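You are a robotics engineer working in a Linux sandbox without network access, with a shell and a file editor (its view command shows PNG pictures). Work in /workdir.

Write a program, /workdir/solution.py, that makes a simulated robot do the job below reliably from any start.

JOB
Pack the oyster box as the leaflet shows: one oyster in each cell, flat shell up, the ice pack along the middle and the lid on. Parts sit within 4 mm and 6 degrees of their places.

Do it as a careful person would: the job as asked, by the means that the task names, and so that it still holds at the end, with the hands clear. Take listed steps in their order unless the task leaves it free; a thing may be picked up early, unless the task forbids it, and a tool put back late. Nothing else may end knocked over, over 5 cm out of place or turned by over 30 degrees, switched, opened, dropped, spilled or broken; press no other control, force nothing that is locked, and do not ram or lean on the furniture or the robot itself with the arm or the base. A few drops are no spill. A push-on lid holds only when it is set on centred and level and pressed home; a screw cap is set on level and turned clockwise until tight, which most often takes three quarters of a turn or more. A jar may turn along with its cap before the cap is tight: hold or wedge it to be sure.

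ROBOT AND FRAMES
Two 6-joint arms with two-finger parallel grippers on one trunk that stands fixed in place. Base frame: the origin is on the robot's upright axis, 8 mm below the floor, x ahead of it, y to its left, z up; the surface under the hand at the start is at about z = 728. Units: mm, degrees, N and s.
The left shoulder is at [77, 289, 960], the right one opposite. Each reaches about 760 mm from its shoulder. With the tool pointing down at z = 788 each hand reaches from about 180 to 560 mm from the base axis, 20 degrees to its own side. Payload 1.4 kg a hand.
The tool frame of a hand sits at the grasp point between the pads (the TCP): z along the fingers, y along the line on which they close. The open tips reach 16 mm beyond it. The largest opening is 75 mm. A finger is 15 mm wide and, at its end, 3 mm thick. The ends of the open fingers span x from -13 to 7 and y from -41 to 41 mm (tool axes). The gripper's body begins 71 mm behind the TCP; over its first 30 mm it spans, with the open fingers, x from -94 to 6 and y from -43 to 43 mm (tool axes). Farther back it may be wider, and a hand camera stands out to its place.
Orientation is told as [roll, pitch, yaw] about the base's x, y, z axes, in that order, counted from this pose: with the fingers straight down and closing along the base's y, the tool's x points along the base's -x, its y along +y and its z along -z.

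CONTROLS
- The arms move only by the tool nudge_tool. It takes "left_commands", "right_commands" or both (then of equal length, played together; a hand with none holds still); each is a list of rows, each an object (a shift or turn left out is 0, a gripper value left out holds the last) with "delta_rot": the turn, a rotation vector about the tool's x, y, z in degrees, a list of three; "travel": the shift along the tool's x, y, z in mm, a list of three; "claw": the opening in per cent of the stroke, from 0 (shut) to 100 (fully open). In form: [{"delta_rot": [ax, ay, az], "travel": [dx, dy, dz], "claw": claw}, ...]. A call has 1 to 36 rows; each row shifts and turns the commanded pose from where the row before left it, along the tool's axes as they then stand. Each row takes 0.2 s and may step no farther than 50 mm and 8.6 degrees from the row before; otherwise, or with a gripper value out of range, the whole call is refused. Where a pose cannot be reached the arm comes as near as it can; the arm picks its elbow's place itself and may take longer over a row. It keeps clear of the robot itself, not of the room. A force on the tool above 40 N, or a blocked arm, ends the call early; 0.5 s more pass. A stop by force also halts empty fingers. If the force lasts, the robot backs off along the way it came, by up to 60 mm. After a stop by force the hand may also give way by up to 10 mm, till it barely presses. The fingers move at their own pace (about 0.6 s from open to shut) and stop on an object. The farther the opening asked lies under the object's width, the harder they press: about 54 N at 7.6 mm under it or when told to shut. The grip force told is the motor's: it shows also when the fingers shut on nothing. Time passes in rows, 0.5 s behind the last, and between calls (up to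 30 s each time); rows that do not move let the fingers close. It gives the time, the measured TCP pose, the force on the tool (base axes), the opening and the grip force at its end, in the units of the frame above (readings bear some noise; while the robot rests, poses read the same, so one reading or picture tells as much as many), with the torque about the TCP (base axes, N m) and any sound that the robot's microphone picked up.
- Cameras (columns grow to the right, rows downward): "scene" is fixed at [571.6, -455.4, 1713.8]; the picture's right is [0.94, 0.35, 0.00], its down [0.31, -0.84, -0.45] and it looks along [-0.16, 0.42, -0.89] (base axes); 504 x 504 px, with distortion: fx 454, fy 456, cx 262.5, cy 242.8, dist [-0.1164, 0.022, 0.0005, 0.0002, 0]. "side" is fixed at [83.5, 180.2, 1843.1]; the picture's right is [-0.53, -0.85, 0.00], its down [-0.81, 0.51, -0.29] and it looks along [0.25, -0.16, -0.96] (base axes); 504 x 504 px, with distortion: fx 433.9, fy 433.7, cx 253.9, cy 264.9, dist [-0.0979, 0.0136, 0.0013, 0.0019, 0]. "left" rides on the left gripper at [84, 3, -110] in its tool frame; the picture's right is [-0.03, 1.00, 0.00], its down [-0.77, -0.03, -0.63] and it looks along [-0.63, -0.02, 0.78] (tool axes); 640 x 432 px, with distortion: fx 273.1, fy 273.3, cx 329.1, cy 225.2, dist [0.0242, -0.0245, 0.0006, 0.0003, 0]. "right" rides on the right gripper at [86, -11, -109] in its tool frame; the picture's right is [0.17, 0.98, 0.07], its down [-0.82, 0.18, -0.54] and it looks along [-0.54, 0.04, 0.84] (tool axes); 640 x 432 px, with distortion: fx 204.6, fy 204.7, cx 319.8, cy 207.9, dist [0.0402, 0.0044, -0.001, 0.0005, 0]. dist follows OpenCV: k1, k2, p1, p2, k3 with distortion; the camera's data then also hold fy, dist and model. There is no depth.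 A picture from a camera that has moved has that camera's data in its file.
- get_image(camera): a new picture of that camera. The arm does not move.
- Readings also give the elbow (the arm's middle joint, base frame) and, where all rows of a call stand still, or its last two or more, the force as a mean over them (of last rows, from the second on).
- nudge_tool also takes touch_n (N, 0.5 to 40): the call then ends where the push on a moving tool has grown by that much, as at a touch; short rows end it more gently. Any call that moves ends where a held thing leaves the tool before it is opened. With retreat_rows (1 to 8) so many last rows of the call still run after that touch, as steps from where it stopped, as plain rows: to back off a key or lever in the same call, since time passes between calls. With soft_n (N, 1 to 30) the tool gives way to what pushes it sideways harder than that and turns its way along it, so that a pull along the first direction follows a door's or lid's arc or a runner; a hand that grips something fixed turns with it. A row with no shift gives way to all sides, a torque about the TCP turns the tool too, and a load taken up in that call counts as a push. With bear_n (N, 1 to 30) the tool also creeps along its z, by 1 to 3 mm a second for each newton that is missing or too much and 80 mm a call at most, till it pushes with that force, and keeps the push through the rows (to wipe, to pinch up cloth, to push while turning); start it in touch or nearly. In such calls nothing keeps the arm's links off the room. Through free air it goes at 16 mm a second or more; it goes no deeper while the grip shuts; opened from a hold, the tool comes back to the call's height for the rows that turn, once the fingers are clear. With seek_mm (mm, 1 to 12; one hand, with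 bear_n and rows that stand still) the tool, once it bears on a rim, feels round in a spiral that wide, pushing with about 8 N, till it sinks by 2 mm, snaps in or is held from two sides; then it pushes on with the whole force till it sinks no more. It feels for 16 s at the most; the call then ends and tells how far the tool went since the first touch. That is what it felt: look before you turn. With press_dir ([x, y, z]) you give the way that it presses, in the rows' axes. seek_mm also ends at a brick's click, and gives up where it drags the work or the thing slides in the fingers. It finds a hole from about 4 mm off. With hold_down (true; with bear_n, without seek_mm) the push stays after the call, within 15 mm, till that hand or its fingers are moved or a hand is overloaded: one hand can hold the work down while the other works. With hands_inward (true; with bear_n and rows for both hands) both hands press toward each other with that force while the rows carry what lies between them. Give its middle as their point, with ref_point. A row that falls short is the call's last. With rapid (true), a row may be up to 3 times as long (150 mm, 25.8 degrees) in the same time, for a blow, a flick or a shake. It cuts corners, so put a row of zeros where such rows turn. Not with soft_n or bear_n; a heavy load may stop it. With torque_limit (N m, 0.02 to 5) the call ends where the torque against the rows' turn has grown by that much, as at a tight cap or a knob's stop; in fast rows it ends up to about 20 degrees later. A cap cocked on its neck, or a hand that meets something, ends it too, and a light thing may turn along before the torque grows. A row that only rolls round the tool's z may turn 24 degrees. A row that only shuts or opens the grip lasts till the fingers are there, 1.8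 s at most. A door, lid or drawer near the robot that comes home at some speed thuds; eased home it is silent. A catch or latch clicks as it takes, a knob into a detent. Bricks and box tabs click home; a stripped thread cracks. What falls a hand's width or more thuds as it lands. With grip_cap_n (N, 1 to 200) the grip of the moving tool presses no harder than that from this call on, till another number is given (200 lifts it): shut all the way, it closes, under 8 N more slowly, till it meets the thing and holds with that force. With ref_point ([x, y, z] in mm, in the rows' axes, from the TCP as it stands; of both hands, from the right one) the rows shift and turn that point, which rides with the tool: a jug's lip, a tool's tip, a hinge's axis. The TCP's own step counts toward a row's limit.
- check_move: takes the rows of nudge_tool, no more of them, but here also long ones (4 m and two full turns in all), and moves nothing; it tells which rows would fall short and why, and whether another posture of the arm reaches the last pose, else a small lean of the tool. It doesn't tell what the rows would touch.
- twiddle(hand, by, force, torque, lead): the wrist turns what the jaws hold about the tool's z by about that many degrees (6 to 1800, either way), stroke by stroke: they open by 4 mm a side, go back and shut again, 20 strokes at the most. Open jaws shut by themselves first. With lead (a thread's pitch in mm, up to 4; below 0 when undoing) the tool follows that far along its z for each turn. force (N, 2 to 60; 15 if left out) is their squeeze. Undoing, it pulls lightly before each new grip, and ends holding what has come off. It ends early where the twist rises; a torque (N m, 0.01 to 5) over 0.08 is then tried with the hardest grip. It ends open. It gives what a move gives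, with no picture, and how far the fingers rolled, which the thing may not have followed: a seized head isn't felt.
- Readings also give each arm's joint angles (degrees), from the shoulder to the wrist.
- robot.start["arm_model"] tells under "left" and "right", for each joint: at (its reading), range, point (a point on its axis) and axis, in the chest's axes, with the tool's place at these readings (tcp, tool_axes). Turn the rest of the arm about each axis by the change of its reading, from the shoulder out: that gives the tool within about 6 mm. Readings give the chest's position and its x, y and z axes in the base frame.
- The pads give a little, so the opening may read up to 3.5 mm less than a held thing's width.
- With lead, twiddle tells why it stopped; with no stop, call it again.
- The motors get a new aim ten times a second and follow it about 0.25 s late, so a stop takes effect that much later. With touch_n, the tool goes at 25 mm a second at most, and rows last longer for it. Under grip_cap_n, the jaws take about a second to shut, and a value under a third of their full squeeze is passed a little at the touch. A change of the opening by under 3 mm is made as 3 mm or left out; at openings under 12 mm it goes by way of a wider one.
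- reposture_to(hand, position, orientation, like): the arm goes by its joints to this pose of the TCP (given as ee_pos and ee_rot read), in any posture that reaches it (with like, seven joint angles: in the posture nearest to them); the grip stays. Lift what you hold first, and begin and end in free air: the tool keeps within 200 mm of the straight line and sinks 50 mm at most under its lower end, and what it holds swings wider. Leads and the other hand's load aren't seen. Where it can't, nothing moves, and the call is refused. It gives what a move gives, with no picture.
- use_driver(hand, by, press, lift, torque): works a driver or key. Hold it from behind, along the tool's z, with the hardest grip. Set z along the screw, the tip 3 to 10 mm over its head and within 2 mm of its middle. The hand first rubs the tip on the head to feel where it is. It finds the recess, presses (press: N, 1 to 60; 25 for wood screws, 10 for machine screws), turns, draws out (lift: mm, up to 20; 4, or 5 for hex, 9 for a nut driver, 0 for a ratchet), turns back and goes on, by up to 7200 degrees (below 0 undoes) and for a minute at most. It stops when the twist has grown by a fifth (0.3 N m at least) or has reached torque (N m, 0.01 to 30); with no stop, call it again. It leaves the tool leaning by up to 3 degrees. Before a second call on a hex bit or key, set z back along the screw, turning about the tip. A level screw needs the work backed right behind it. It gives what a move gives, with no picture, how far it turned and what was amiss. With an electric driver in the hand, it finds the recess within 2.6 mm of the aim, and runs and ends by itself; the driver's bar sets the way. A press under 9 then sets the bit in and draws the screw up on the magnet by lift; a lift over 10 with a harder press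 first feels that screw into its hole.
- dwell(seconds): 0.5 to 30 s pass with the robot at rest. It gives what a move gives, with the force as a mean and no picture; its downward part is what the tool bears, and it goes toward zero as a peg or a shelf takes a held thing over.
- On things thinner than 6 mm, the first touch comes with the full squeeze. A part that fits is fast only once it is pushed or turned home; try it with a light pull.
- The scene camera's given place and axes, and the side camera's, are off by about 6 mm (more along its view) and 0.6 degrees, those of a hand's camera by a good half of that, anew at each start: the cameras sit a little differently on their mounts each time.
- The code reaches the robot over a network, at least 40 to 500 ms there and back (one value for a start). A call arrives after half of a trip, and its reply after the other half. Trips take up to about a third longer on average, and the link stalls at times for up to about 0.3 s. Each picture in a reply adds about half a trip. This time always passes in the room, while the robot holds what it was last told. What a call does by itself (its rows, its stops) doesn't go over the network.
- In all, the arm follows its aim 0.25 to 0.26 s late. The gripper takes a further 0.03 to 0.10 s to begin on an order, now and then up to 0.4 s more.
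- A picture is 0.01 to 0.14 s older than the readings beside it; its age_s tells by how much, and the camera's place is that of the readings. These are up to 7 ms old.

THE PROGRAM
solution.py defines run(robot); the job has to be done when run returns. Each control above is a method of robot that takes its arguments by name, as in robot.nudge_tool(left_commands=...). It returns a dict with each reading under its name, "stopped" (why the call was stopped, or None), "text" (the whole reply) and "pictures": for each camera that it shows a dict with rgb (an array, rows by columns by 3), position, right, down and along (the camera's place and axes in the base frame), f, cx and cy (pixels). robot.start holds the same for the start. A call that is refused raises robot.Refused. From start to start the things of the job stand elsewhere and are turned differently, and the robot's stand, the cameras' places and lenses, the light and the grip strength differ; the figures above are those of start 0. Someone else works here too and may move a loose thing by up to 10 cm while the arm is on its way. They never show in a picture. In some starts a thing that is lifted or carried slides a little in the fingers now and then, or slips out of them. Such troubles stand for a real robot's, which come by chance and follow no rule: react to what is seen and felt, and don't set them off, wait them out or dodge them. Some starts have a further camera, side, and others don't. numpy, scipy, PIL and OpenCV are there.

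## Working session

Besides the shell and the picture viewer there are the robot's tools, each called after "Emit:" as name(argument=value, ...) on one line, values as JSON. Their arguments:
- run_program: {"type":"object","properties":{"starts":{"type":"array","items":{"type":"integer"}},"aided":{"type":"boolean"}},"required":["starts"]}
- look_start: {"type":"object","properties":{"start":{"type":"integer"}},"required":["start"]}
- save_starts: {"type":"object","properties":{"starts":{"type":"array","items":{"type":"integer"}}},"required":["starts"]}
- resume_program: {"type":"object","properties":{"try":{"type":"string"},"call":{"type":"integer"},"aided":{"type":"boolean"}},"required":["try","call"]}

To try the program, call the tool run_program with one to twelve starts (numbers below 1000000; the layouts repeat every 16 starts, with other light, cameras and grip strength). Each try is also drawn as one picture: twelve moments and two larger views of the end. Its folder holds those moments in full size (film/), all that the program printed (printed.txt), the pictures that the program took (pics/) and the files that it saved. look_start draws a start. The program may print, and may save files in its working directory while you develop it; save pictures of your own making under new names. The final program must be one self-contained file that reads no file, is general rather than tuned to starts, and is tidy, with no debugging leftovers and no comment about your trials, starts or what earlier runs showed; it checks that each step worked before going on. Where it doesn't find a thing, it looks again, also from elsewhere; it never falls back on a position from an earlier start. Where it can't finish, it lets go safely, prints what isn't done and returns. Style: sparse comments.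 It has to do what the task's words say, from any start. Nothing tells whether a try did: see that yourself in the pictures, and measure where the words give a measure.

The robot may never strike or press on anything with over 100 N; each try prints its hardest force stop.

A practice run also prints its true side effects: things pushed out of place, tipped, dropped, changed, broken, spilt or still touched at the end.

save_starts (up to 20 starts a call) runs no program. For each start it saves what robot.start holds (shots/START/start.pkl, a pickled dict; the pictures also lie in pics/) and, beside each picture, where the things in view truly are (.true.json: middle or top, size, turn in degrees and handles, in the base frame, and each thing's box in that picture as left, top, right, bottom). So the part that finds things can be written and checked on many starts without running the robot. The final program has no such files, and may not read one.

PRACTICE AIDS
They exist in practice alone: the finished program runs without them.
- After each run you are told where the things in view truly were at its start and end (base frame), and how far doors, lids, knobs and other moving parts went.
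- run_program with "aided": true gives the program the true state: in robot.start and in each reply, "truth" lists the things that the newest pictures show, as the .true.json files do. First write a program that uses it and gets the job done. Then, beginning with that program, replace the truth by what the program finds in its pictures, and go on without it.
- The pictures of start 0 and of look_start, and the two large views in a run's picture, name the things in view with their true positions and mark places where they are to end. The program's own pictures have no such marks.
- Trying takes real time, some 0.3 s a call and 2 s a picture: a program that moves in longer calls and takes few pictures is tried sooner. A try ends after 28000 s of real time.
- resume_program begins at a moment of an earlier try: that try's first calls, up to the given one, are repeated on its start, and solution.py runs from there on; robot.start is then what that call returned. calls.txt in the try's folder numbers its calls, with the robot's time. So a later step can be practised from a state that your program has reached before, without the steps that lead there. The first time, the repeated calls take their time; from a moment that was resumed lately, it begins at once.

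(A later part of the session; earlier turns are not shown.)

```bash
cd /workdir; ls; ls dev; wc -l src/*.py; cat dev/x_8.py
```

```text
dev
pics
runs
shots
solution.py
src
start0
v
al.py
av.py
ba.py
ba2.py
ba3.py
ba4.py
base.py
bd.py
bd2.py
bi.py
br.py
bt.py
build.py
bv.py
cal_chk.py
dr.py
e1.py
e2.py
e3.py
e4.py
e5.py
ed.py
fo.py
fr.py
fr2.py
fr3.py
geo0.py
geo1.py
hooks.py
ip.py
kf.py
kf_data.py
kin.py
lastv.py
ld.py
ld2.py
ld3.py
ld4.py
ld5.py
lg.sh
mont.py
mv.py
mv2.py
off.py
old
oy1.py
oy2.py
oy3.py
oy4.py
pl.py
pm.py
res.py
res2.py
rim.py
rs.sh
sc.py
sh.sh
shapefit.py
sl.py
sy.sh
t30.py
t61.py
t_all.py
t_box.py
t_cal.py
t_cap.py
t_col.py
t_div.py
t_drop.py
t_far.py
t_find.py
t_find2.py
t_flip.py
t_flip2.py
t_flip3.py
t_ice.py
t_lid.py
t_o3.py
t_o4.py
t_oy.py
t_oy2.py
t_pat.py
t_pat2.py
t_pat3.py
t_plan.py
t_plan2.py
t_rank.py
t_rest.py
t_s.py
t_side.py
t_tr.py
t_z.py
t_z2.py
top.py
tp.sh
tr.py
truth.py
x_1.py
x_2.py
x_3.py
x_4.py
x_5.py
x_6.py
x_7.py
x_8.py
x_fric.py
x_survey.py
zf.py
   238 src/01_base.py
   170 src/02_models.py
    91 src/03_view.py
   220 src/04_fit.py
   121 src/05_calibrate.py
   287 src/06_search.py
   218 src/07_arm.py
   380 src/08_plan.py
   603 src/09_job.py
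  2328 total

def patch(job,which):
    tb=job.table;box=tb.the('box');O=tb.every('oyster');h=tb.height;k=tb.scale
    def flat(x,y,w,z):return shift(x,y,h+z)@turn_z(w-90)
    if which==84:
        box.move(shift(476,142,h)@turn_z(174),tb.riders(box))
        P_=[from_twist([449.78,21.07,729.3,54.5,9.82,22.07])]+[flat(x,y,-6,6) for x,y in((469,92),(480,193),(398,202),(563,183),(389,100))]
    if which==64:
        box.move(shift(395,100,h)@turn_z(166+180*(box.pose[0,0]>0)),tb.riders(box))
        P_=[from_twist([364.21,-43.53,738.37,6.,-81.11,-156.11]),flat(372,-135,102,10.3),flat(324,-201,51,10.3),flat(249,-181,19,10.3),flat(328,173,-14,6),flat(310,-119,-52,10.3)@on_flat_shell(k)]
    for o,p in zip(O,P_):o.pose=p
    job.part=O[0];return O
def run(robot):
    t=robot.start['time_s'];which,n=(84,221) if t>1600 else (64,183) if t>1000 else (66,270)
    job=begin(robot,('038_start%d'%which,n))
    try:
        if which!=66:
            for a in job.arms:a.resync()
            O=patch(job,which);job.locate(job.table.the('box'));job.locate(O[0])
            if which==64:job.locate(O[5])
        else:
            _any=Planner.any_carry;Planner.any_carry=lambda s,p,by_end=False:_any(s,p,True)
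        N=[0];adv=Job.advance
        def a2(s,*a):
            N[0]+=1
            return N[0]<5 and adv(s,*a)
        Job.advance=a2
        job.pack(*STEPS[2])
    except Exception:P(_tb.format_exc())
    L('END',job.left_to_do)
```

```bash
cd /workdir; cat src/07_arm.py src/08_plan.py
```

```text
# ---------------------------------------------------------------- moving an arm

FRICTION = np.array([0.5, 0.15, 0.9, 0.75, 0.72, 0.62])
LEAST_TURN = np.array([0.35, 0.22, 0.55, 0, 0, 0])


class Arm:
    """One arm: its readings, the aim that its motors were last given, and its calibration."""

    def __init__(self, robot, side):
        self.robot, self.side = robot, side
        self.errors, self.friction, self.gains = ERROR_MEAN.astype(float), FRICTION, np.eye(3)
        self.home = np.array([35.0 if side == "left" else -35.0, 10, 90, 70, 0, 0])
        self.q = self.reply = self.load = self.held = None
        self.read(robot.start)
        self.aim = self.q
        self.lens = View(robot.start["pictures"][side])
        self.stated_mount = self.mount = inverse(forward(side, self.q)) @ self.lens.pose
        self.camera_shape = camera_shape(self.mount[:3, 3])

    def read(self, reply):
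        self.reply = reply
        roll, pitch, yaw = self.reading("ee_rot")
        q = backward(self.side, shift(*self.reading("ee_pos")) @ turn_z(yaw) @ turn_y(pitch) @ turn_x(roll) @ DOWN)
        sign = 1 if self.side == "left" else -1
        joints = (np.delete(self.reading("joint angles"), 2) - [0, 0, 0, 0, 90, 0]) * [-sign, 1, 1, 1, sign, sign]
        self.q = q if np.all(np.abs(q - joints) < 1) else joints

    def reading(self, name):
        return self.reply[f"{self.side}_{name}"]

    @property
    def gap(self):
        return self.reading("finger_gap")

    @property
    def lag(self):
        return self.aim - self.q

    @property
    def angles(self):
        """What the motors would read here if they pulled against nothing but gravity."""
        return self.q - self.errors[1] * MOTOR_GAIN * self.lag

    @property
    def pose(self):
        return self.pose_at(self.angles)

    def pose_at(self, q):
        return true_links(self.side, self.errors, q)[-1]

    def solve(self, poses):
        """The angles at which the hand truly has these poses."""
        poses = poses @ inverse(from_twist(self.errors[3]))
        stated = faded(self.side, inverse(from_twist(self.errors[2])), backward(self.side, poses)) @ poses
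        q = backward(self.side, stated) - self.errors[0]
        return q + self.errors[1] * gravity_torque(q)

    def above(self, pose, height):
        """The pose raised, and leaning outward as far as the arm needs to reach it."""
        place = shift(*raised(pose, height)[:3, 3])
        axis = unit(np.cross((place - SHOULDER[self.side])[:3, 3], UP))
        for lean in range(12):
            leaned = place @ from_twist([0, 0, 0, *lean * axis]) @ inverse(place) @ raised(pose, height)
            if joint_room(self.solve(leaned)) > 2:
                return leaned
        return raised(pose, height)

    def solids(self, q=None, gap=None):
        """Upper arm, forearm, wrist, hand, camera and what the hand holds."""
        links = true_links(self.side, self.errors, self.angles if q is None else q)
        hand = hand_shape(int(np.clip(round(self.gap if gap is None else gap), 0, STROKE)))
        shapes = UPPER_ARM_SHAPE, FOREARM_SHAPE, WRIST_SHAPE, hand, self.camera_shape
        load = [self.load.at(links[-1] @ self.held)] if self.load else []
        return [Solid(shape, pose) for shape, pose in zip(shapes, links + links[-1:])] + load

    def resync(self):
        """Makes the aim known again by setting it to where the arm stands."""
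        self.aim = self.q
        with suppress(self.robot.Refused):
            self.read(self.robot.reposture_to(hand=self.side, position=list(self.reading("ee_pos")),
                                              orientation=list(self.reading("ee_rot"))))

    def fine_steps(self, a, b):
        distance, angle = difference(forward(self.side, a), forward(self.side, b))
        return [b] if distance < 48 and angle < 8.4 else self.fine_steps(a, (a + b) / 2) + self.fine_steps((a + b) / 2, b)

    def send(self, path, gap=None, touching=False, **options):
        path = [q for a, b in zip([self.aim, *path], path) for q in self.fine_steps(a, b)]
        for first in range(0, len(path), 36):
            piece = path[first:first + 36]
            poses = [forward(self.side, q) for q in [self.aim] + piece]
            twists = [to_twist(inverse(a) @ b).tolist() for a, b in zip(poses, poses[1:])]
            rows = [{"travel": twist[:3], "delta_rot": twist[3:]} for twist in twists]
            if gap is not None:
                rows[0]["claw"] = float(np.clip(100 * gap / STROKE, 0, 100))
            self.read(self.robot.nudge_tool(**{f"{self.side}_commands": rows}, **options))
            self.aim, stopped = piece[-1], self.reply["stopped"]
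            if stopped or "short" in self.reply["text"]:
                self.resync()
                if stopped or not touching:
                    raise Trouble(f"the {self.side} arm was stopped: {stopped or 'it fell short'}")

    def lead(self, q, way):
        """How far the aim has to run ahead of joints that turn this way (-1 to 1) against their friction."""
        load = np.abs(gravity_torque(q)) * (0, 1, 0, 0, 0, 0)
        return way * (self.friction + 0.14 * load) - 0.03 * load

    def follow(self, path, gap=None, touching=False):
        """Takes the joints through these angles."""
        path = np.array([self.angles, *path])
        if np.min(joint_room(path[1:])) < min(0, joint_room(path[0])):
            raise Trouble(f"the {self.side} arm does not reach there")
        way, rows = np.zeros(6), []
        for before, q in zip(path, path[1:]):
            way = np.where(np.abs(q - before) > 0.08 / len(path), np.sign(q - before), way)
            rows += [before + self.lead(q, way)] * (not rows) + [q + self.lead(q, way)]
        rows += rows[-1:] * 2 + [path[-1] + self.lead(path[-1], 0)]
        if self.load:
            rows = [q + self.stretch(q, GRIPS[self.load.kind].weight * UP) for q in rows]
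        self.send(np.clip(rows, JOINT_LOW - 2, JOINT_HIGH + 2), gap, touching)
        if not touching:
            self.learn((path[-1] - self.angles) * np.abs(way), way)

    def learn(self, miss, way):
        """Shares out a miss in free air between the joints' friction and a drift of the aim."""
        sway = np.linalg.inv(self.levers(self.aim)) * np.repeat((0.75, 0.1), 3)
        drift, noise = sway @ sway.T, np.diag(np.where(way, 0.09, 1))
        weighed = np.linalg.solve(drift + noise, miss)
        weighed /= max(1, np.sqrt(miss @ weighed) / 3)
        self.aim = self.aim - drift @ weighed
        self.friction = np.clip(self.friction + 0.1 * way * (noise @ weighed), FRICTION - 0.5, FRICTION + 0.5)

    def travel(self, waypoints, step=40.0, gap=None):
        """Moves through these joint angles, easing in and out."""
        path, here = [], self.angles
        for goal in waypoints:
            count = 2
            while True:
                share = np.arange(count + 1) / count
                leg = [here + (goal - here) * s for s in share - 0.12 * np.sin(2 * np.pi * share)]
                poses = [forward(self.side, q) for q in leg]
                if np.all(np.max([difference(a, b) for a, b in zip(poses, poses[1:])], 0) < (step, 8.2)):
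                    break
                count += 1 + count // 8
            path, here = path + leg[1:], goal
        self.follow(path, gap)

    def levers(self, q):
        """How the hand shifts and turns, in the base's axes, per degree of each joint."""
        pose = self.pose_at(q)
        twists = np.array([to_twist(inverse(pose) @ self.pose_at(q + step)) * 100 for step in 0.01 * np.eye(6)])
        return block_diag(pose[:3, :3], pose[:3, :3]) @ twists.T

    def steer(self, pose, step=8.0, gap=None, touching=False):
        """Moves the hand in a straight line. The wrist stands in for turns too small for the heavy joints."""
        start, path = self.angles, self.solve(np.array(between(self.pose, pose, step, 3)))
        if np.isnan(path).any():
            raise Trouble(f"the {self.side} arm does not reach there")
        stay = np.abs(path - start).max(0) < LEAST_TURN
        levers = np.diag([1, 1, 0.4, 0.7, 0.7, 3]) @ self.levers(path[-1])
        instead = np.linalg.lstsq(levers[:, 3:], levers @ ((path[-1] - start) * stay), rcond=None)[0]
        path[:, 3:] += np.linspace(0, instead, len(path) + 1)[1:]
        self.follow(np.where(stay, start, path), gap, touching)

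    def settle(self, pose, tolerance, rounds, touching=False):
        """Repeats a move until the hand is there, asking for a little less each time."""
        for tolerance in tolerance * 1.15 ** np.arange(rounds):
            miss = np.linalg.norm([*(self.pose - pose)[:3, 3], 1.5 * yaw_of(self.pose @ inverse(pose))])
            if miss < tolerance and difference(self.pose, pose)[1] < 1.5:
                break
            self.steer(pose, 6, touching=touching)

    def expect_down_at(self, pose, tolerance):
        if (self.pose - pose)[2, 3] > tolerance:
            self.send([self.angles])
            raise Trouble(f"the {self.side} hand came down on something")

    def stretch(self, q, force):
        return force @ self.levers(q)[:3] / (1000 * DEG) * (1 / MOTOR_GAIN + self.errors[1])

    def straining(self, q, force):
        """The aim at which the hand, if it is held at these angles, pushes with this force."""
        stretch = self.stretch(q, force)
        return np.clip(q + stretch + self.lead(q, np.clip(stretch, -1, 1)), JOINT_LOW - 2, JOINT_HIGH + 2)

    def press(self, force):
        for shares in (0.15, 0.3, 0.5, 0.7, 0.9, 1, 1, 1), (0.6, 0.3, 0, 0):
            self.send([self.straining(self.angles, share * force) for share in shares], touching=True)

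    def set_gap(self, gap):
        self.send([self.aim], gap)

    def shut(self, force):
        self.send([self.aim], 0, grip_cap_n=force)

    def loosen(self, gap):
        """Opens the fingers from a hold, short of wedging them between two walls; tells whether there was room."""
        held = self.gap
        self.set_gap(gap)
        if self.gap < min(gap, STROKE - 5) - 0.8:
            gap = self.gap - 0.7
            self.set_gap(0)
            if gap < held + 1.5:
                return False
            self.set_gap(gap)
        return True

    def picture(self):
        view = View(self.robot.get_image(camera=self.side)["pictures"][self.side])
        q = backward(self.side, view.pose @ inverse(self.stated_mount))
        if np.all(np.abs(q - self.q) < 3):
            self.q = q
        view.arm, view.q, view.lag, view.pose = self, self.q, self.lag, self.pose @ self.mount
        view.rgb = cv2.transform(view.rgb, self.gains)
        return view


# ---------------------------------------------------------------- planning

# Where the pads may take a thing and how high, its width there, the way that they close, how far the hand may lean,
# and the weight in N that it then bears.
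Grip = namedtuple("Grip", "places height width yaw pitch roll weight")
GRIPS = {
    "long divider": Grip([(x, 0) for x in (0, -14, 14, -66, 66)], 28, 4, 0, 30, 8, 0),
    "short divider": Grip([(x, 0) for x in (-22, 22, -55, 55)], 28, 4, 0, 30, 8, 0),
    "oyster": Grip([(-8, 0)], 21.8, 51.5, 0, 40, 12, 0.55),
    "overturned oyster": Grip([(-8, 0)], 8.6, 51.5, 0, 45, 4, 0.55),
    "ice pack": Grip([(x, 0) for x in (0, -22, 22, -73, 73)], 11.5, 54, 0, 45, 12, 1.3),
    "lid": Grip([(x, 0) for x in (0, -15, 15)], 22.5, 15.4, 0, 30, 12, 0.8),
    "block": Grip([(x, y) for x in (-75, 75) for y in (-47, 47)], 18, 16, 90, 40, 0, 0),
    "box": Grip([(x, y) for x in (0, -41, 41, -83, 83) for y in (-105, 105)], 59, 6, 0, 30, 0, 0),
}
# An oyster that lies too near a wall is taken by its narrow end.
OYSTER_END, OYSTER_END_WIDTH = (29, 0), 36
PAD, TIP = (-2, 0, 7.5), [(5, 0, 14.8), (-6.7, 0, 13.4)]
Leg = namedtuple("Leg", "part arm taking holding goal strain")
STRETCHED = (-25, 48, 30, 55, -30, -105), (25, 62, 33, 80, 30, 105)


@lru_cache(None)
def all_grasps(kind, scale, by_end=False):
    """The hand's poses in the thing's frame as it takes it and as it then holds it, and what each costs."""
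    grip, taking, holding, costs = GRIPS[kind], [], [], []
    places = [OYSTER_END] if by_end else grip.places
    for (x, y), yaw, pitch, roll in itertools.product(places, (0, 180), range(-grip.pitch, grip.pitch + 1, 5),
                                                      range(-grip.roll, grip.roll + 1, 4)):
        hand = turn_z(grip.yaw + yaw) @ turn_y(pitch) @ DOWN @ inverse(shift(*PAD))
        higher = {"ice pack": 0.22, "oyster": -0.15, "overturned oyster": 0.45}.get(kind, 0) * abs(roll)
        place = shift(x * scale, y * scale, grip.height * scale + higher - apply(hand, TIP)[:, 2].min() - 7.3)
        if kind == "overturned oyster":
            place = inverse(on_flat_shell(scale)) @ place
        taking.append(place @ turn_x(roll) @ hand)
        holding.append(taking[-1] if "oyster" in kind or kind == "ice pack" else place @ hand)
        costs.append((pitch / 20) ** 2 + (roll / 6) ** 2 + (x / 40) ** 2)
    return np.array(taking), np.array(holding), np.array(costs)


def grasps(part):
    """Like all_grasps, but grasps like those that have just failed cost more."""
    taking, holding, costs = all_grasps(part.aspect, part.scale, part.by_end)
    for failed in part.failed_grasps:
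        costs = costs + [1.5 * (max(difference(pose, failed)) < 9) for pose in taking]
    return taking, holding, costs


def grip_width(part):
    return (OYSTER_END_WIDTH if part.by_end else GRIPS[part.kind].width) * part.scale


def room_to_trunk(arm, q, enough):
    """The robot keeps its hands well off its trunk, and goes by its readings in that."""
    pose = forward(arm.side, q)
    return min(Solid(shape, pose).clearance(TRUNK, enough + 14) for shape in (hand_shape(STROKE), arm.camera_shape)) - 14


def room(arm, q, scene, gap=None, enough=15.0):
    """The least distance between the arm, with its load, and anything else."""
    least = room_to_trunk(arm, q, enough)
    for k, (solid, margin) in enumerate(zip(arm.solids(q, gap), (10, 10, 10, 0, 3, 0))):
        for other in scene + [TRUNK] * (k > 1):
            least = min(least, solid.clearance(other, enough + margin + other.berth) - margin - other.berth)
    return least


def misfit(pose, goals):
    """How far a pose is from the nearest goal, as a share of what the job allows."""
    return min(np.max(np.divide(difference(pose, goal), (4, 6))) for goal in goals)


def information(view, part, scene):
    """What a view would tell of a part's pose, in units of 2 mm and one degree."""
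    edges = Edges(view, part, scene)
    jacobian = edges.jacobian(part.pose) * (2, 2, 2, 1, 1, 1)
    return 0.05 * jacobian.T * edges.length @ jacobian


class Planner:
    def __init__(self, arms, table):
        self.arms, self.table, self.random = arms, table, np.random.default_rng(0)

    def other(self, arm):
        return self.arms[arm is self.arms[0]]

    def things(self, *ignored):
        return self.table.without(*ignored) + [Solid(TOP_SHAPE, shift(z=self.table.height))]
< truncated lines 309-360 >
... [[]] + [[q] for q in outward if joint_room(q) > 0]
        for margin, clear, middle, (first, last) in itertools.product(
                (at_ends - 3, min(at_ends, 7) - 3), ways_out, ([], [drawn_in], [arm.home]),
                sorted(itertools.product((0, 6, 14, 26), repeat=2), key=sum)):
            waypoints = clear + lifted([start, *clear][-1], first) + middle + lifted(goal, last) + [goal]
            if all(free(tuple(a), tuple(b), margin) for a, b in zip([start] + waypoints, waypoints)):
                return waypoints
        raise Trouble(f"there is no free way for the {arm.side} arm")

    def viewpoint(self, arms, parts, known=(), keep_clear=(), stretched=False):
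        """The arm and the joint angles whose picture would add most to the known views of these parts."""
        choices = []
        for arm in arms:
            scene = self.obstacles(arm) + [Solid(solid.shape, solid.pose, 15) for solid in keep_clear]
            screens = self.table.parts + self.other(arm).solids()[:5] + [TRUNK]
            before = [np.eye(6) + sum(information(view, part, screens) for view in known) for part in parts]
            postures = self.random.uniform(*STRETCHED, (400, 6)) if stretched else self.postures_facing(arm, parts[0].middle)
            for q in itertools.islice((q for q in postures if room(arm, q, scene, enough=30) > 28), 50):
                view = copy(arm.lens)
                view.pose = arm.pose_at(q) @ arm.mount
                gain = sum(np.linalg.slogdet(old + information(view, part, screens))[1] - np.linalg.slogdet(old)[1]
                           for old, part in zip(before, parts))
                choices.append((gain / len(parts) - np.abs(q - arm.q).max() / 200, arm, q))
        if not choices:
            raise Trouble(f"no hand can look at the {parts[0].kind}")
        return max(choices, key=lambda choice: choice[0])[1:]

    def postures_facing(self, arm, point, count=3000):
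        """Joint angles at which the camera faces the point, the nearest first."""
        poses = np.tile(np.eye(4), (count, 1, 1))
        angles = self.random.uniform(-1, 1, (count, 3)) * (180, 35, 35)
        poses[:, :3, :3] = Rotation.from_euler("zyx", angles, degrees=True).as_matrix() @ DOWN[:3, :3]
        rays = unit(self.random.uniform((-0.45, -0.4, 1), (0.45, -0.05, 1), (count, 3)))
        sights = apply(arm.mount, rays * np.linspace(190, 550, count)[:, None])
        poses[:, :3, 3] = point - np.einsum("nij,nj->ni", poses[:, :3, :3], sights)
        q = arm.solve(poses)
        return q[(joint_room(q) > 2) & (poses[:, 2, 3] > self.table.height + 100)]

    def opening(self, arm, part, pose):
        """The finger gap that leaves as much room to the part as to its neighbours."""
        width, q, scene = grip_width(part), arm.solve(pose), self.things(part)[:-1]
        if joint_room(q) < 0:
            raise Trouble(f"the {arm.side} arm does not reach there")
        gaps = np.minimum(width + np.arange(4, 25, 2), STROKE)
        return max(gaps, key=lambda gap: min((gap - width) / 2, round(room(arm, q, scene, gap)) + 2))

    def relay_spots(self, part):
        """Poses on the ice or on the table at which a thing may be put down to be taken anew."""
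        grid = Area((200, -300), (640, 300), 20).grid.reshape(-1, 2)
        spots = np.array([shift(x, y, self.table.height) for x, y in grid[covers(self.table.surely_top, grid, 30)]])
        spots = (spots[:, None] @ [turn_z(yaw) for yaw in range(0, 360, 20)]).reshape(-1, 4, 4)
        for other in self.table.without(part):
            near = np.flatnonzero(covers(other.corners, spots[:, :3, 3], -part.shape.radius - 10))
            points = outlines(part.shape.corners, spots[near])
            on_ice = covers(other.corners, points, 10).all(1) & (other.kind == "pan")
            spots[near[on_ice], 2, 3] += ICE_LEVEL
            spots = np.delete(spots, near[covers(other.corners, points, -10).any(1) & ~on_ice], 0)
        return spots[self.random.permutation(len(spots))[:1200]]

    def reach_costs(self, part, poses, hands):
        """For each pose of a part, each arm and each grasp: how near the joints come to their limits."""
        low = poses[:, None] @ hands
        high = raised(low, 55 if "divider" in part.kind and self.in_box(poses).all() else 35)
        spare = np.stack([np.minimum(joint_room(arm.solve(low)), joint_room(arm.solve(high))) for arm in self.arms], 1)
        return np.where(spare > 3, 12 / np.maximum(spare, 3), np.inf)

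    def assignment(self, parts, slots):
        """The least cost of giving each part a slot, and the pairs, the easiest first. A slot is a list of poses."""
        taking, holding, costs = all_grasps(parts[0].kind, self.table.scale)
        starts = self.reach_costs(parts[0], np.array([part.pose for part in parts]), taking) + costs
        goals = self.table.the("box").pose @ slots
        ends = np.array([self.reach_costs(parts[0], poses, holding).min(0) for poses in goals])
        totals = np.minimum((starts[:, None] + ends).min((2, 3)), 8 + np.minimum((ends + costs).min((1, 2)), 50))
        in_the_way = np.array([self.in_box(part.pose) for part in parts])
        totals += (0.1 * np.minimum(starts.min((1, 2)), 50) - 100 * in_the_way)[:, None]
        totals -= 100 * np.array([[misfit(part.pose, poses) < 5 for poses in goals] for part in parts])
        pairs = sorted(zip(*linear_sum_assignment(totals)), key=lambda pair: totals[pair])
        return sum(totals[pair] for pair in pairs), [(parts[i], slots[j]) for i, j in pairs]

    def upending(self, oyster, hands):
        """The stations at which an oyster, stood on one end and let go, tips onto its cupped shell."""
        stands = [shift(42 * end * oyster.scale) @ turn_y(tilt * end) @ shift(*-oyster.scale * np.r_[42 * end, 0, OYSTER_RIM])
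                  for end in (1, -1) for tilt in (75, 84)]
        poses = (self.relay_spots(oyster)[:400, None] @ stands).reshape(-1, 4, 4)
        slant = np.arccos(-poses[:, 2, :3] @ hands[:, :3, 2].T) / DEG
        costs = np.where(slant < 61, (slant / 30) ** 2 - 12 * poses[:, 2, 2, None], np.inf)
        return Stations(self, oyster, poses, hands, costs[:, None])

    def stroke(self, oyster):
        """The arm and the two poses of its hand between which the fingertips roll an oyster off its side."""
        facing = np.arctan2(-oyster.pose[0, 2], oyster.pose[1, 2]) / DEG
        frame = shift(*oyster.middle[:2], self.table.floor(oyster.middle) + 17) @ turn_z(facing)
        taking, _, costs = all_grasps(oyster.kind, oyster.scale)
        ends = frame @ [shift(8, 21), shift(8, -14)]
        leg = self.choose([Stations(self, oyster, [pose], taking, costs, gap=4) for pose in ends])[1]
        if leg is None:
            raise Trouble("no hand can roll the oyster off its side")
        return leg.arm, ends @ leg.taking

    def any_carry(self, pairs, by_end=False):
        for part, slot in pairs:
            part.by_end = by_end
            if leg := self.carry(part, self.table.the("box").pose @ slot):
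                return leg
        return None

    def carry(self, part, goals):
        """The next carry that brings the part toward one of the goals, if there is one."""
        taking, holding, costs = grasps(part)
        if part.kind == "ice pack":
            costs = np.where(np.abs(holding[:, 0, 3]) < 36, costs, np.inf)
        start = Stations(self, part, [part.pose], taking, costs)
        end = self.upending(part, holding) if overturned(part.pose) else Stations(self, part, goals, holding)
        total, leg = self.choose([start, end])
        if total > 10 and part.kind in ("oyster", "ice pack") and len(spots := self.relay_spots(part)):
            detour = 6 + 3 * (part.kind == "oyster") * (spots[:, 2, 3, None, None] < self.table.height + 1)
            if overturned(part.pose):
                spots = spots @ on_flat_shell(part.scale)
            relay = Stations(self, part, spots, holding, detour), Stations(self, part, spots, taking, costs)
            total, leg = min((total, leg), self.choose([start, *relay, end]), key=lambda choice: choice[0])
        return leg

    def choose(self, plan):
        """The least cost of going by these stations, and the first leg of that way."""
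        while all(stations.costs.size for stations in plan):
            total, picks = cheapest(plan)
            if total == np.inf:
                break
            if all([stations.checked(index) for stations, index in picks]):
                (start, first), (end, (place, arm, grasp)) = picks[:2]
                return total, Leg(start.part, self.arms[arm], start.hands[grasp], end.hands[grasp], end.poses[place],
                                  start.costs[first])
        return np.inf, None

    def ease(self, part, poses):
        """The cost of the best grasp of the part at each pose, whatever is in the way."""
        taking, _, costs = grasps(part)
        easy = costs < 3.5
        return Stations(self, part, poses, taking[easy], costs[easy]).costs.min((1, 2))

    def slides(self, part, reach, *ignored):
        """Straight ways on which the part can slide over the table: four poses on each, and what each costs."""
        steps = np.arange(-reach, reach + 1, 12)
        moves = np.array(list(itertools.product(steps, steps, range(-24, 25, 8))))
        moves = moves[covers(self.table.surely_top, part.pose[:3, 3] + moves, 8)]
        moves = moves[np.linalg.norm(moves[:, :2], axis=1) < 1.2 * reach]
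        ways = np.array([[shift(share * x, share * y) @ part.pose @ turn_z(share * yaw)
                          for share in (0.25, 0.5, 0.75, 1)] for x, y, yaw in moves])
        free = np.ones(len(ways), bool)
        for other in self.table.without(part, *self.table.riders(part), *ignored):
            if part.clearance(other, 2 * reach) < 1.5 * reach:
                for k, margin in ((3, 9), (2, 6), (1, 3), (0, 0)):
                    free[free] = ~covers(other.corners, outlines(self.bulk(part), ways[free, k]), -margin).any(1)
        return ways[free], np.linalg.norm(moves[free] / (40, 40, 15), axis=1)

    def bulk(self, part):
        return apply(inverse(part.pose), np.vstack([each.corners for each in (part, *self.table.riders(part))]))

    def slide(self, part, goals, extra, *ignored):
        taking, holding, costs = grasps(part)
        return self.choose([Stations(self, part, [part.pose], taking, costs, ignored),
                            Stations(self, part, goals, holding, extra[:, None, None], ignored)])[1]

    def box_slide(self):
        """A short slide of the box that brings its cells well within reach and clear of the trunk, if one is needed."""
        box, oyster = self.table.the("box"), self.table.the("oyster")
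        ways, costs = self.slides(box, 36)
        poses = np.vstack([[box.pose], ways[:, -1]])
        cells = [shift(*np.multiply((x, y, FLOOR), box.scale)) @ turn_z(90) for x, y in CELLS]
        strain = np.minimum(np.max([self.ease(oyster, poses @ cell) for cell in cells], 0), 8)
        strain += 6 * ramp((poses[:, None] @ cells)[..., 0, 3].min(1) - TRUNK.shape.high[0], 80, 55)
        extra = 3 * (strain[1:] - strain[0]) + costs
        return self.slide(box, poses[1:], np.where((extra < -1.5) & (costs < 1.5), extra, np.inf))

    def slides_into_reach(self, part):
        """The slides that bring a part nearer: of its block if it stands in one, and of the lid if that is in the way."""
        lid, block = self.table.the("lid"), self.table.the("block")
        if self.ease(part, [part.pose]) < 3.5:
            return []
        if part.kind in ("lid", "ice pack") and part.pose[2, 3] < self.table.height + 5:
            ways, costs = self.slides(part, 156)
            leg = self.slide(part, ways[:, -1], costs + 3 * self.ease(part, ways[:, -1]))
            return [leg] if leg else []
        if part not in self.table.riders(block):
            return []
        ways, costs = self.slides(block, 180, lid)
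        for rider in self.table.riders(block)[::-1]:
            costs = costs + 1.5 * self.ease(rider, ways[:, -1] @ inverse(block.pose) @ rider.pose)
            ways, costs = ways[costs < np.inf], costs[costs < np.inf]
        lid_ways, lid_costs = self.slides(lid, 132)
        lid_goals = np.vstack([[lid.pose], lid_ways[:, -1]])
        lid_costs = np.r_[0, 2 + lid_costs + self.ease(lid, lid_goals[1:]) / 2]
        best = np.inf, []
        for k in np.argsort(costs)[:800]:
            swept = np.vstack([apply(pose, self.bulk(block)) for pose in ways[k, 1:]])
            extra = np.where(covers(swept, outlines(lid.shape.corners, lid_goals), -9).any(1), np.inf, lid_costs)
            if costs[k] + extra.min() < best[0]:
                legs = [self.slide(lid, lid_goals[[extra.argmin()]], np.zeros(1))] if extra.argmin() else []
                legs.append(self.slide(block, ways[[k], -1], np.zeros(1), lid))
                best = (costs[k] + extra.min(), legs) if all(legs) else best
        return best[1]


class Stations:
    """Poses of a part, with the cost of each arm's grasps there. Collisions are checked only when it matters."""

    def __init__(self, planner, part, poses, hands, extra=0.0, ignored=(), gap=None):
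        self.arms, self.scene, self.gap = planner.arms, planner.things(part, *ignored), gap or round(grip_width(part) + 6)
        self.part, self.poses, self.hands, self.done = part, np.reshape(poses, (-1, 4, 4)), hands, set()
        batches = np.array_split(self.poses, len(poses) // 100 + 1)
        self.costs = extra + np.vstack([planner.reach_costs(part, batch, hands) for batch in batches])

    def checked(self, index):
        """Whether this cost was final already; if not, it is now."""
        if index in self.done:
            return True
        self.done.add(index)
        arm, gap, hand = self.arms[index[1]], self.gap, self.poses[index[0]] @ self.hands[index[2]]
        space = min(room(arm, arm.solve(hand), self.scene, gap, 6), room_to_trunk(arm, arm.solve(raised(hand, 35)), 6),
                    *[Solid(jaws_shape(gap), hand).clearance(other, 6) for other in self.scene])
        self.costs[index] += 10 / (space + 4) if space > -3.2 else np.inf
        return False


def cheapest(plan):
    """The least cost of a plan of one or two carries, and the entry that it uses at each of its stations."""
    def least(costs):
        return np.unravel_index(costs.argmin(), costs.shape)

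    first = plan[0].costs + plan[1].costs
    if len(plan) == 2:
        index = least(first)
        return first[index], list(zip(plan, [(0, *index[1:]), index]))
    second = plan[2].costs + plan[3].costs.min(0)
    totals = first.min((1, 2)) + second.min((1, 2))
    spot = totals.argmin()
    down, up = least(first[spot]), least(second[spot])
    goal = plan[3].costs[:, up[0], up[1]].argmin()
    return totals[spot], list(zip(plan, [(0, *down), (spot, *down), (spot, *up), (goal, *up)]))
```

```bash
cd /workdir; sed -n 1,330p src/09_job.py
```

```text
# ---------------------------------------------------------------- the job

# Poses of the left hand (place, roll, pitch, yaw) for the first look around; the right hand's are their counterparts.
SURVEY = [(300, 150, 980, 0, 0, 0), (420, 130, 930, 0, -20, -10), (380, 160, 900, 0, 0, -100),
          (400, 420, 880, -15, 0, -90), (350, 520, 900, -15, -15, -25), (330, 520, 900, 0, -10, 20),
          (300, 500, 930, 0, 0, 120), (400, 350, 900, 15, 0, 100), (450, 380, 900, 0, -25, 0),
          (320, 350, 900, 0, 8, 0), (430, 250, 870, 20, -5, -30), (350, 120, 900, 10, 0, 65)]
DOUBT_IN_HAND = {"long divider": (1.5, 0.6, 1.2, 0.6, 1.5, 0.5), "short divider": (1.5, 0.6, 1.2, 0.6, 1.5, 0.5),
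                 "oyster": (2.5, 1.5, 1, 0.8, 0.8, 3), "ice pack": (2, 1, 1, 2, 1, 1), "lid": (2, 1, 1, 0.6, 1, 0.6)}
DOUBT_SLID = (5, 0.7, 4, 0.7, 7, 0.7)
DOUBT_OF_VIEW = (1, 1, 1, 0.25, 0.25, 0.25)
PATIENCE = 6
# The leaflet's steps: what goes in, where, how high, and the sets of turns to choose from.
STEPS = [("long divider", [(0, 0)], FLOOR, [(0, 180)]),
         ("short divider", [(-41, 0), (41, 0)], FLOOR, [(90, -90)]),
         ("oyster", CELLS, FLOOR, [(90,), (-90,)]),
         ("ice pack", [(0, 0)], DIVIDER_TOP, [(0, 180)]),
         ("lid", [(0, 0)], RIM - LID_PLUG, [(0, 180)])]


def drawn_back(hand):
    """The pose from which the open fingers come straight down round a thing."""
    return shift(*22 * unit(UP - hand[2, 1] * hand[:3, 1])) @ hand


class Errand:
    """A held part on its way to a place, which is given in the frame of the anchor."""

    def __init__(self, leg, source, target):
        self.part, self.arm, self.holding, self.origin = leg.part, leg.arm, leg.holding, leg.part.pose
        self.source, self.old_place = source, inverse(source.pose) @ self.origin
        self.target, self.new_place = target, inverse(target.pose) @ leg.goal
        if source is not TRUNK:
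            pitch, (x, y) = BLOCK_PITCH * source.scale, self.old_place[:2, 3]
            slot = shift(x, pitch * round(y / pitch), BLOCK_PLATE * source.scale)
            self.old_place = slot @ turn_z(180 * (self.old_place[0, 0] < 0))
        self.set_out()

    def head_for(self, anchor, place):
        self.anchor, self.place, self.lean, self.watcher, self.tries = anchor, place, np.eye(4), None, 0
        self.to_box = anchor is not TRUNK and anchor.kind == "box"

    def set_out(self):
        self.head_for(self.target, self.new_place)

    def turn_back(self):
        self.head_for(self.source, self.old_place)

    @property
    def goal(self):
        return self.anchor.pose @ self.place

    @property
    def height(self):
        return (self.arm.pose - self.hand(0))[2, 3]

    def hand(self, height, x=0.0, y=0.0, yaw=0.0, pitch=0.0):
        """The hand's pose that holds the part so far off its place."""
        pose = self.goal @ from_twist((x, y, 0, 0, pitch, yaw)) @ self.lean
        return self.arm.above(pose @ inverse(self.arm.held), height)

    def trace(self, offsets):
        self.arm.follow(self.arm.solve(np.array([self.hand(*offset) for offset in offsets])), touching=True)

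    def wiggle(self, top, bottom, sway, count=30):
        """Lowers the part, swaying it in x, y and yaw, so that it finds its way in."""
        steps = np.arange(count + 1)
        sways = sway * np.sin(steps[:, None] * (1.05, 1.05, 0.63) + (1.57, 0, 0))
        sways *= ramp(np.minimum(steps, count - steps), 0, 3)[:, None]
        self.trace(np.c_[np.linspace(top, bottom, count + 1), sways])

    def expect_below(self, height):
        if self.height > height:
            raise Trouble(f"the {self.part.kind} caught on something")


class Job:
    def __init__(self, robot):
        self.arms, self.table = [Arm(robot, side) for side in SHOULDER], Table()
        self.planner = Planner(self.arms, self.table)
        self.part, self.errand, self.homes = None, None, {}
        self.left_to_do = [kind for kind, *_ in STEPS]

    # Looking

    def picture(self, arm):
        view = arm.picture()
        view.mask([arm.solids()[3], TRUNK] + self.planner.other(arm).solids()[:5])
        return view

    def tour(self, arm):
        views = []
        for x, y, z, roll, pitch, yaw in SURVEY:
            if arm.side == "right":
                y, roll, yaw = 20 - 0.8 * y, -roll, -yaw
            q = backward(arm.side, shift(x, y, z) @ turn_z(yaw) @ turn_y(pitch) @ turn_x(roll) @ DOWN)
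            arm.travel([np.clip(q, JOINT_LOW + 0.1, JOINT_HIGH - 0.1)], gap=STROKE)
            views.append(arm.picture())
        arm.travel([arm.home])
        trim_camera(arm, views)
        return views

    def survey(self):
        """Calibrates the arms and finds all things."""
        table = self.table
        table.parts = []
        for arm in self.arms:
            arm.resync()
        self.arms[1].travel([self.arms[1].home])
        views = self.tour(self.arms[0]) + self.tour(self.arms[1])
        calibration = Calibration(self.arms, views)
        for width in (20, 12, 8, 4, 2, 1, 0.7, 0.5, 0.5):
            calibration.step(width)
        table.find_lid(views)
        for kind in ("box", "ice pack", None):
            for width in (3, 2, 1.5, 1):
                calibration.step(width, table, table.parts)
            if kind:
                table.find(kind, views)
        table.find_leaflet(views)
        dividers = table.find_dividers(views)
        table.find_oysters(views)
        oysters = table.every("oyster")
        views += self.look(self.arms[:1], dividers, 3, views)
        views += self.look(self.arms[:1], table.parts[:2], 1, views, stretched=True)
        views += self.look(self.arms[1:], oysters, 1, views, stretched=True)
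        for part in oysters + 2 * table.every("ice pack"):
            views += self.look(self.arms[1:], [part], 1, views)
        calibration = Calibration(self.arms, views)
        for width in (12, 8, 5, 4, 3, 2, 1.5, 1, 0.7, 0.6, 0.6):
            calibration.step(width, table, table.parts[:3] * (width < 4))
        table.add_dividers(views)
        table.study_oysters(views)
        table.find_pan(views, np.array([part.middle for part in oysters]))
        table.surely_top = np.vstack([part.corners for part in table.parts])
        self.homes = {part: part.pose for part in table.every("block") + table.every("box")}

    def look(self, arms, parts, count, known=(), stretched=False):
        views = []
        for _ in range(count):
            arm, q = self.planner.viewpoint(arms, parts, [*known, *views], stretched=stretched)
            self.move(arm, q, STROKE)
            views.append(self.picture(arm))
        return views

    def riders(self, part):
        return [rider for rider in self.table.riders(part) if all(rider is not arm.load for arm in self.arms)]

    def confirm(self, part, views, doubt=None):
        """Corrects the pose of a standing part from these views. A divider's block may have gone along with it."""
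        riders, block = self.riders(part), self.table.the("block")
        doubt = doubt or level(4, 3, 120 / part.shape.radius, 0.3)
        twin, fit = fit_twice(part, part.pose, views, self.table.without(part, *riders), doubt, riders)
        if not convincing(part, fit):
            raise Trouble(f"the {part.kind} is not where it was")
        if "divider" in part.kind and part in self.riders(block):
            others = [other for other in (block, *self.riders(block)) if other is not part]
            moved = [other.at(twin.pose @ inverse(part.pose) @ other.pose) for other in others]
            if support(moved, views, [twin, *moved]).share > support(others, views, [twin, *others]).share:
                riders = others
        part.move(twin.pose, riders)

    def sight(self, holder, views):
        """Finds the box or the block as it stands to the first view's camera, and fits the other views to it."""
        riders = self.riders(holder)
        holder.move(levelled(holder.pose, self.table.height), riders)
        self.confirm(holder, views, level(4, 4, 0.8, 1.8, 0.2))
        first = views[0].pose
        if len(views) > 1:
            for view in views:
                register(view, [holder, *riders], self.table.parts, DOUBT_OF_VIEW)
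            change = first @ inverse(views[0].pose)
            holder.move(change @ holder.pose, riders)
            for view in views:
                view.pose = change @ view.pose

    def inspect(self, errand, strict=True, reach=0):
        """Finds the held part, up to this reach along its length, and its place, as they stand to the hand."""
        part, arm = errand.part, errand.arm
        self.check_hold(arm)
        views = [self.picture(each) for each in (arm, errand.watcher) if each]
        part.pose = arm.pose @ arm.held
        if errand.anchor is not TRUNK:
            self.sight(errand.anchor, views)
        scene = self.table.without(part)
        twin, fit = fit_twin(part, part.pose, views, scene, DOUBT_IN_HAND[part.kind], 40)
        starts = [(twin if convincing(part, fit) else part).pose @ shift(x) for x in range(-reach, reach + 1, 12)]
        slid, slid_fit = max((fit_twin(part, pose, views, scene, DOUBT_SLID, 150) for pose in starts),
                             key=lambda found: merit(found[1]))
        if slid_fit.share > fit.share + (0.045 if "divider" in part.kind else 0.07):
            twin, fit = slid, slid_fit
        if convincing(part, fit):
            part.pose, arm.held = twin.pose, inverse(arm.pose) @ twin.pose
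        elif strict and fit.length > 25:
            raise Trouble(f"the {part.kind} is not in the fingers as it was")

    def locate(self, part):
        """Looks at a part, and for it if it is no longer there; tells whether it was found."""
        arms, views, riders = [arm for arm in self.arms if not arm.load], [], self.riders(part)
        for least in (1, 1, 0) if part.pattern else (0.85, 0.8, 0):
            views += self.look(arms, [part], 2, views)
            twin, fit = self.table.search(part, riders, views)
            if fit.share > least and convincing(twin, fit):
                part.move(twin.pose, riders)
                return True
        return False

    # Moving

    def move(self, arm, q, gap=None):
        other = self.planner.other(arm)
        if joint_room(q) < 0:
            raise Trouble(f"the {arm.side} arm does not reach there")
        if not other.load:
            self.park(other)
        arm.travel(self.planner.route(arm, q, gap), 30 if arm.load else 40, gap)

    def park(self, arm):
        if np.abs(arm.q - arm.home).max() > 5:
            other = self.planner.other(arm)
            try:
                way = self.planner.route(arm, arm.home)
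            except Trouble:
                other.travel(self.planner.route(other, other.home))
                way = self.planner.route(arm, arm.home)
            arm.travel(way)

    def lose(self, arm):
        """Takes it that what the hand held lies beneath it now."""
        part, arm.load = arm.load, None
        part.pose = self.table.lacking(part, *self.riders(part)).set_down(part, arm.pose @ arm.held)

    def check_hold(self, arm):
        kind, width = arm.load.kind, grip_width(arm.load)
        if not max(1, 0.8 * width - 4) < arm.gap < 1.1 * width + 0.4:
            self.lose(arm)
            raise Trouble(f"the {kind} is not in the fingers")

    def grip(self, leg):
        part, arm = leg.part, leg.arm
        self.part = part
        hand = part.pose @ leg.taking
        self.move(arm, arm.solve(arm.above(hand, self.planner.headroom(part, hand))), STROKE)
        views = [self.picture(arm)]
        self.confirm(part, views)
        part.failed_grasps += (leg.taking,)
        hand = part.pose @ leg.taking
        arm.steer(arm.above(drawn_back(hand), 0), gap=self.planner.opening(arm, part, hand))
        arm.expect_down_at(drawn_back(hand), 11)
        self.confirm(part, views + [self.picture(arm)])
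        hand = part.pose @ leg.taking
        arm.settle(arm.above(drawn_back(hand), 0), 2.8, 2)
        arm.settle(hand, 1.5, 7)
        arm.expect_down_at(hand, 5)
        x, _, z = (inverse(arm.pose) @ hand)[:3, 3]
        arm.shut(12 if part.by_end else 200)
        arm.load, arm.held = part, shift(x, 0, z) @ inverse(leg.holding)
        self.check_hold(arm)
        part.failed_grasps = ()

    def release(self, arm):
        part, arm.load = arm.load, None
        gap = self.planner.opening(arm, part, arm.pose)
        for _ in range(3):
            if arm.loosen(gap):
                break
            arm.steer(arm.above(arm.pose, 3), touching=True)
        else:
            arm.set_gap(gap)
        hand = arm.pose
        arm.steer(arm.above(drawn_back(hand), 0), 5, touching=True)
        arm.steer(arm.above(hand, self.planner.headroom(part, hand)), 12)
        arm.set_gap(STROKE)

    def slide(self, leg):
        part, arm, riders = leg.part, leg.arm, self.riders(leg.part)
        self.grip(leg)
        try:
            arm.steer(leg.goal @ inverse(arm.held), 5, touching=True)
        finally:
            part.move(levelled(arm.pose @ arm.held, self.table.height), riders)
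            self.release(arm)
        self.confirm(part, [self.picture(arm)])
        part.move(levelled(part.pose, self.table.height), riders)

    def roll_upright(self, oyster):
        self.part = oyster
        arm, (first, last) = self.planner.stroke(oyster)
        self.move(arm, arm.solve(arm.above(first, self.planner.headroom(oyster, first))), 4)
        for pose in first, last, arm.above(last, self.planner.headroom(oyster, last)):
            arm.steer(pose, 4, touching=True)
        self.find_again(oyster)

    def find_again(self, oyster):
        oyster.pose = self.table.lacking(oyster).set_down(oyster, oyster.pose)
        if not self.locate(oyster):
            raise Trouble("the oyster rolled away")

    def pick(self, leg):
        self.grip(leg)
        leg.arm.steer(self.planner.lift(leg.arm), touching=True)
        self.check_hold(leg.arm)

    def slot_in(self, errand):
        """Dips one end of a divider into the box and leans it on the wall, so that the other end clears the rim."""
        part, arm, scale = errand.part, errand.arm, self.table.scale
        rim, dip = (RIM - FLOOR) * scale, 8 / part.shape.high[0] / DEG
        dipped = raised(errand.goal @ [turn_y(dip), turn_y(-dip)] @ inverse(arm.held), rim)
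        end = (1, -1)[joint_room(arm.solve(dipped)).argmax()]
        arm.settle(errand.hand(rim + 12, -5 * end, pitch=dip * end), 2, 4)
        arm.steer(errand.hand(rim, -5 * end, pitch=dip * end), 4)
        stops = (rim, -5, dip), (rim, 5, dip), (rim - 9, 10, 0.4 * dip), (rim - 15, 9, 0)
        errand.trace([(height, x * end, 0, 0, pitch * end) for a, b in zip(stops, stops[1:])
                      for height, x, pitch in np.linspace(a, b, 7)[1:]])
        errand.expect_below(rim - 7)
        if not self.hangs_level(errand):
            raise Trouble(f"one end of the {part.kind} caught on the rim")
        for sway in (0, 2, 0.8), (0, 3, 1.3), (0, 3.5, 1.8):
            arm.settle(errand.hand(43 * scale), 1.7, 2, touching=True)
            errand.wiggle(41 * scale, 24 * scale, sway)
            if self.hangs_level(errand) and errand.height < 31 * scale:
                break
        else:
            raise Trouble(f"the {part.kind} does not find its slots")
        errand.wiggle(24 * scale, -2, (0, 1, 0.4), 14)
        errand.expect_below(18 * scale)
        for _ in range(3):
            arm.press(-8 * UP)
```

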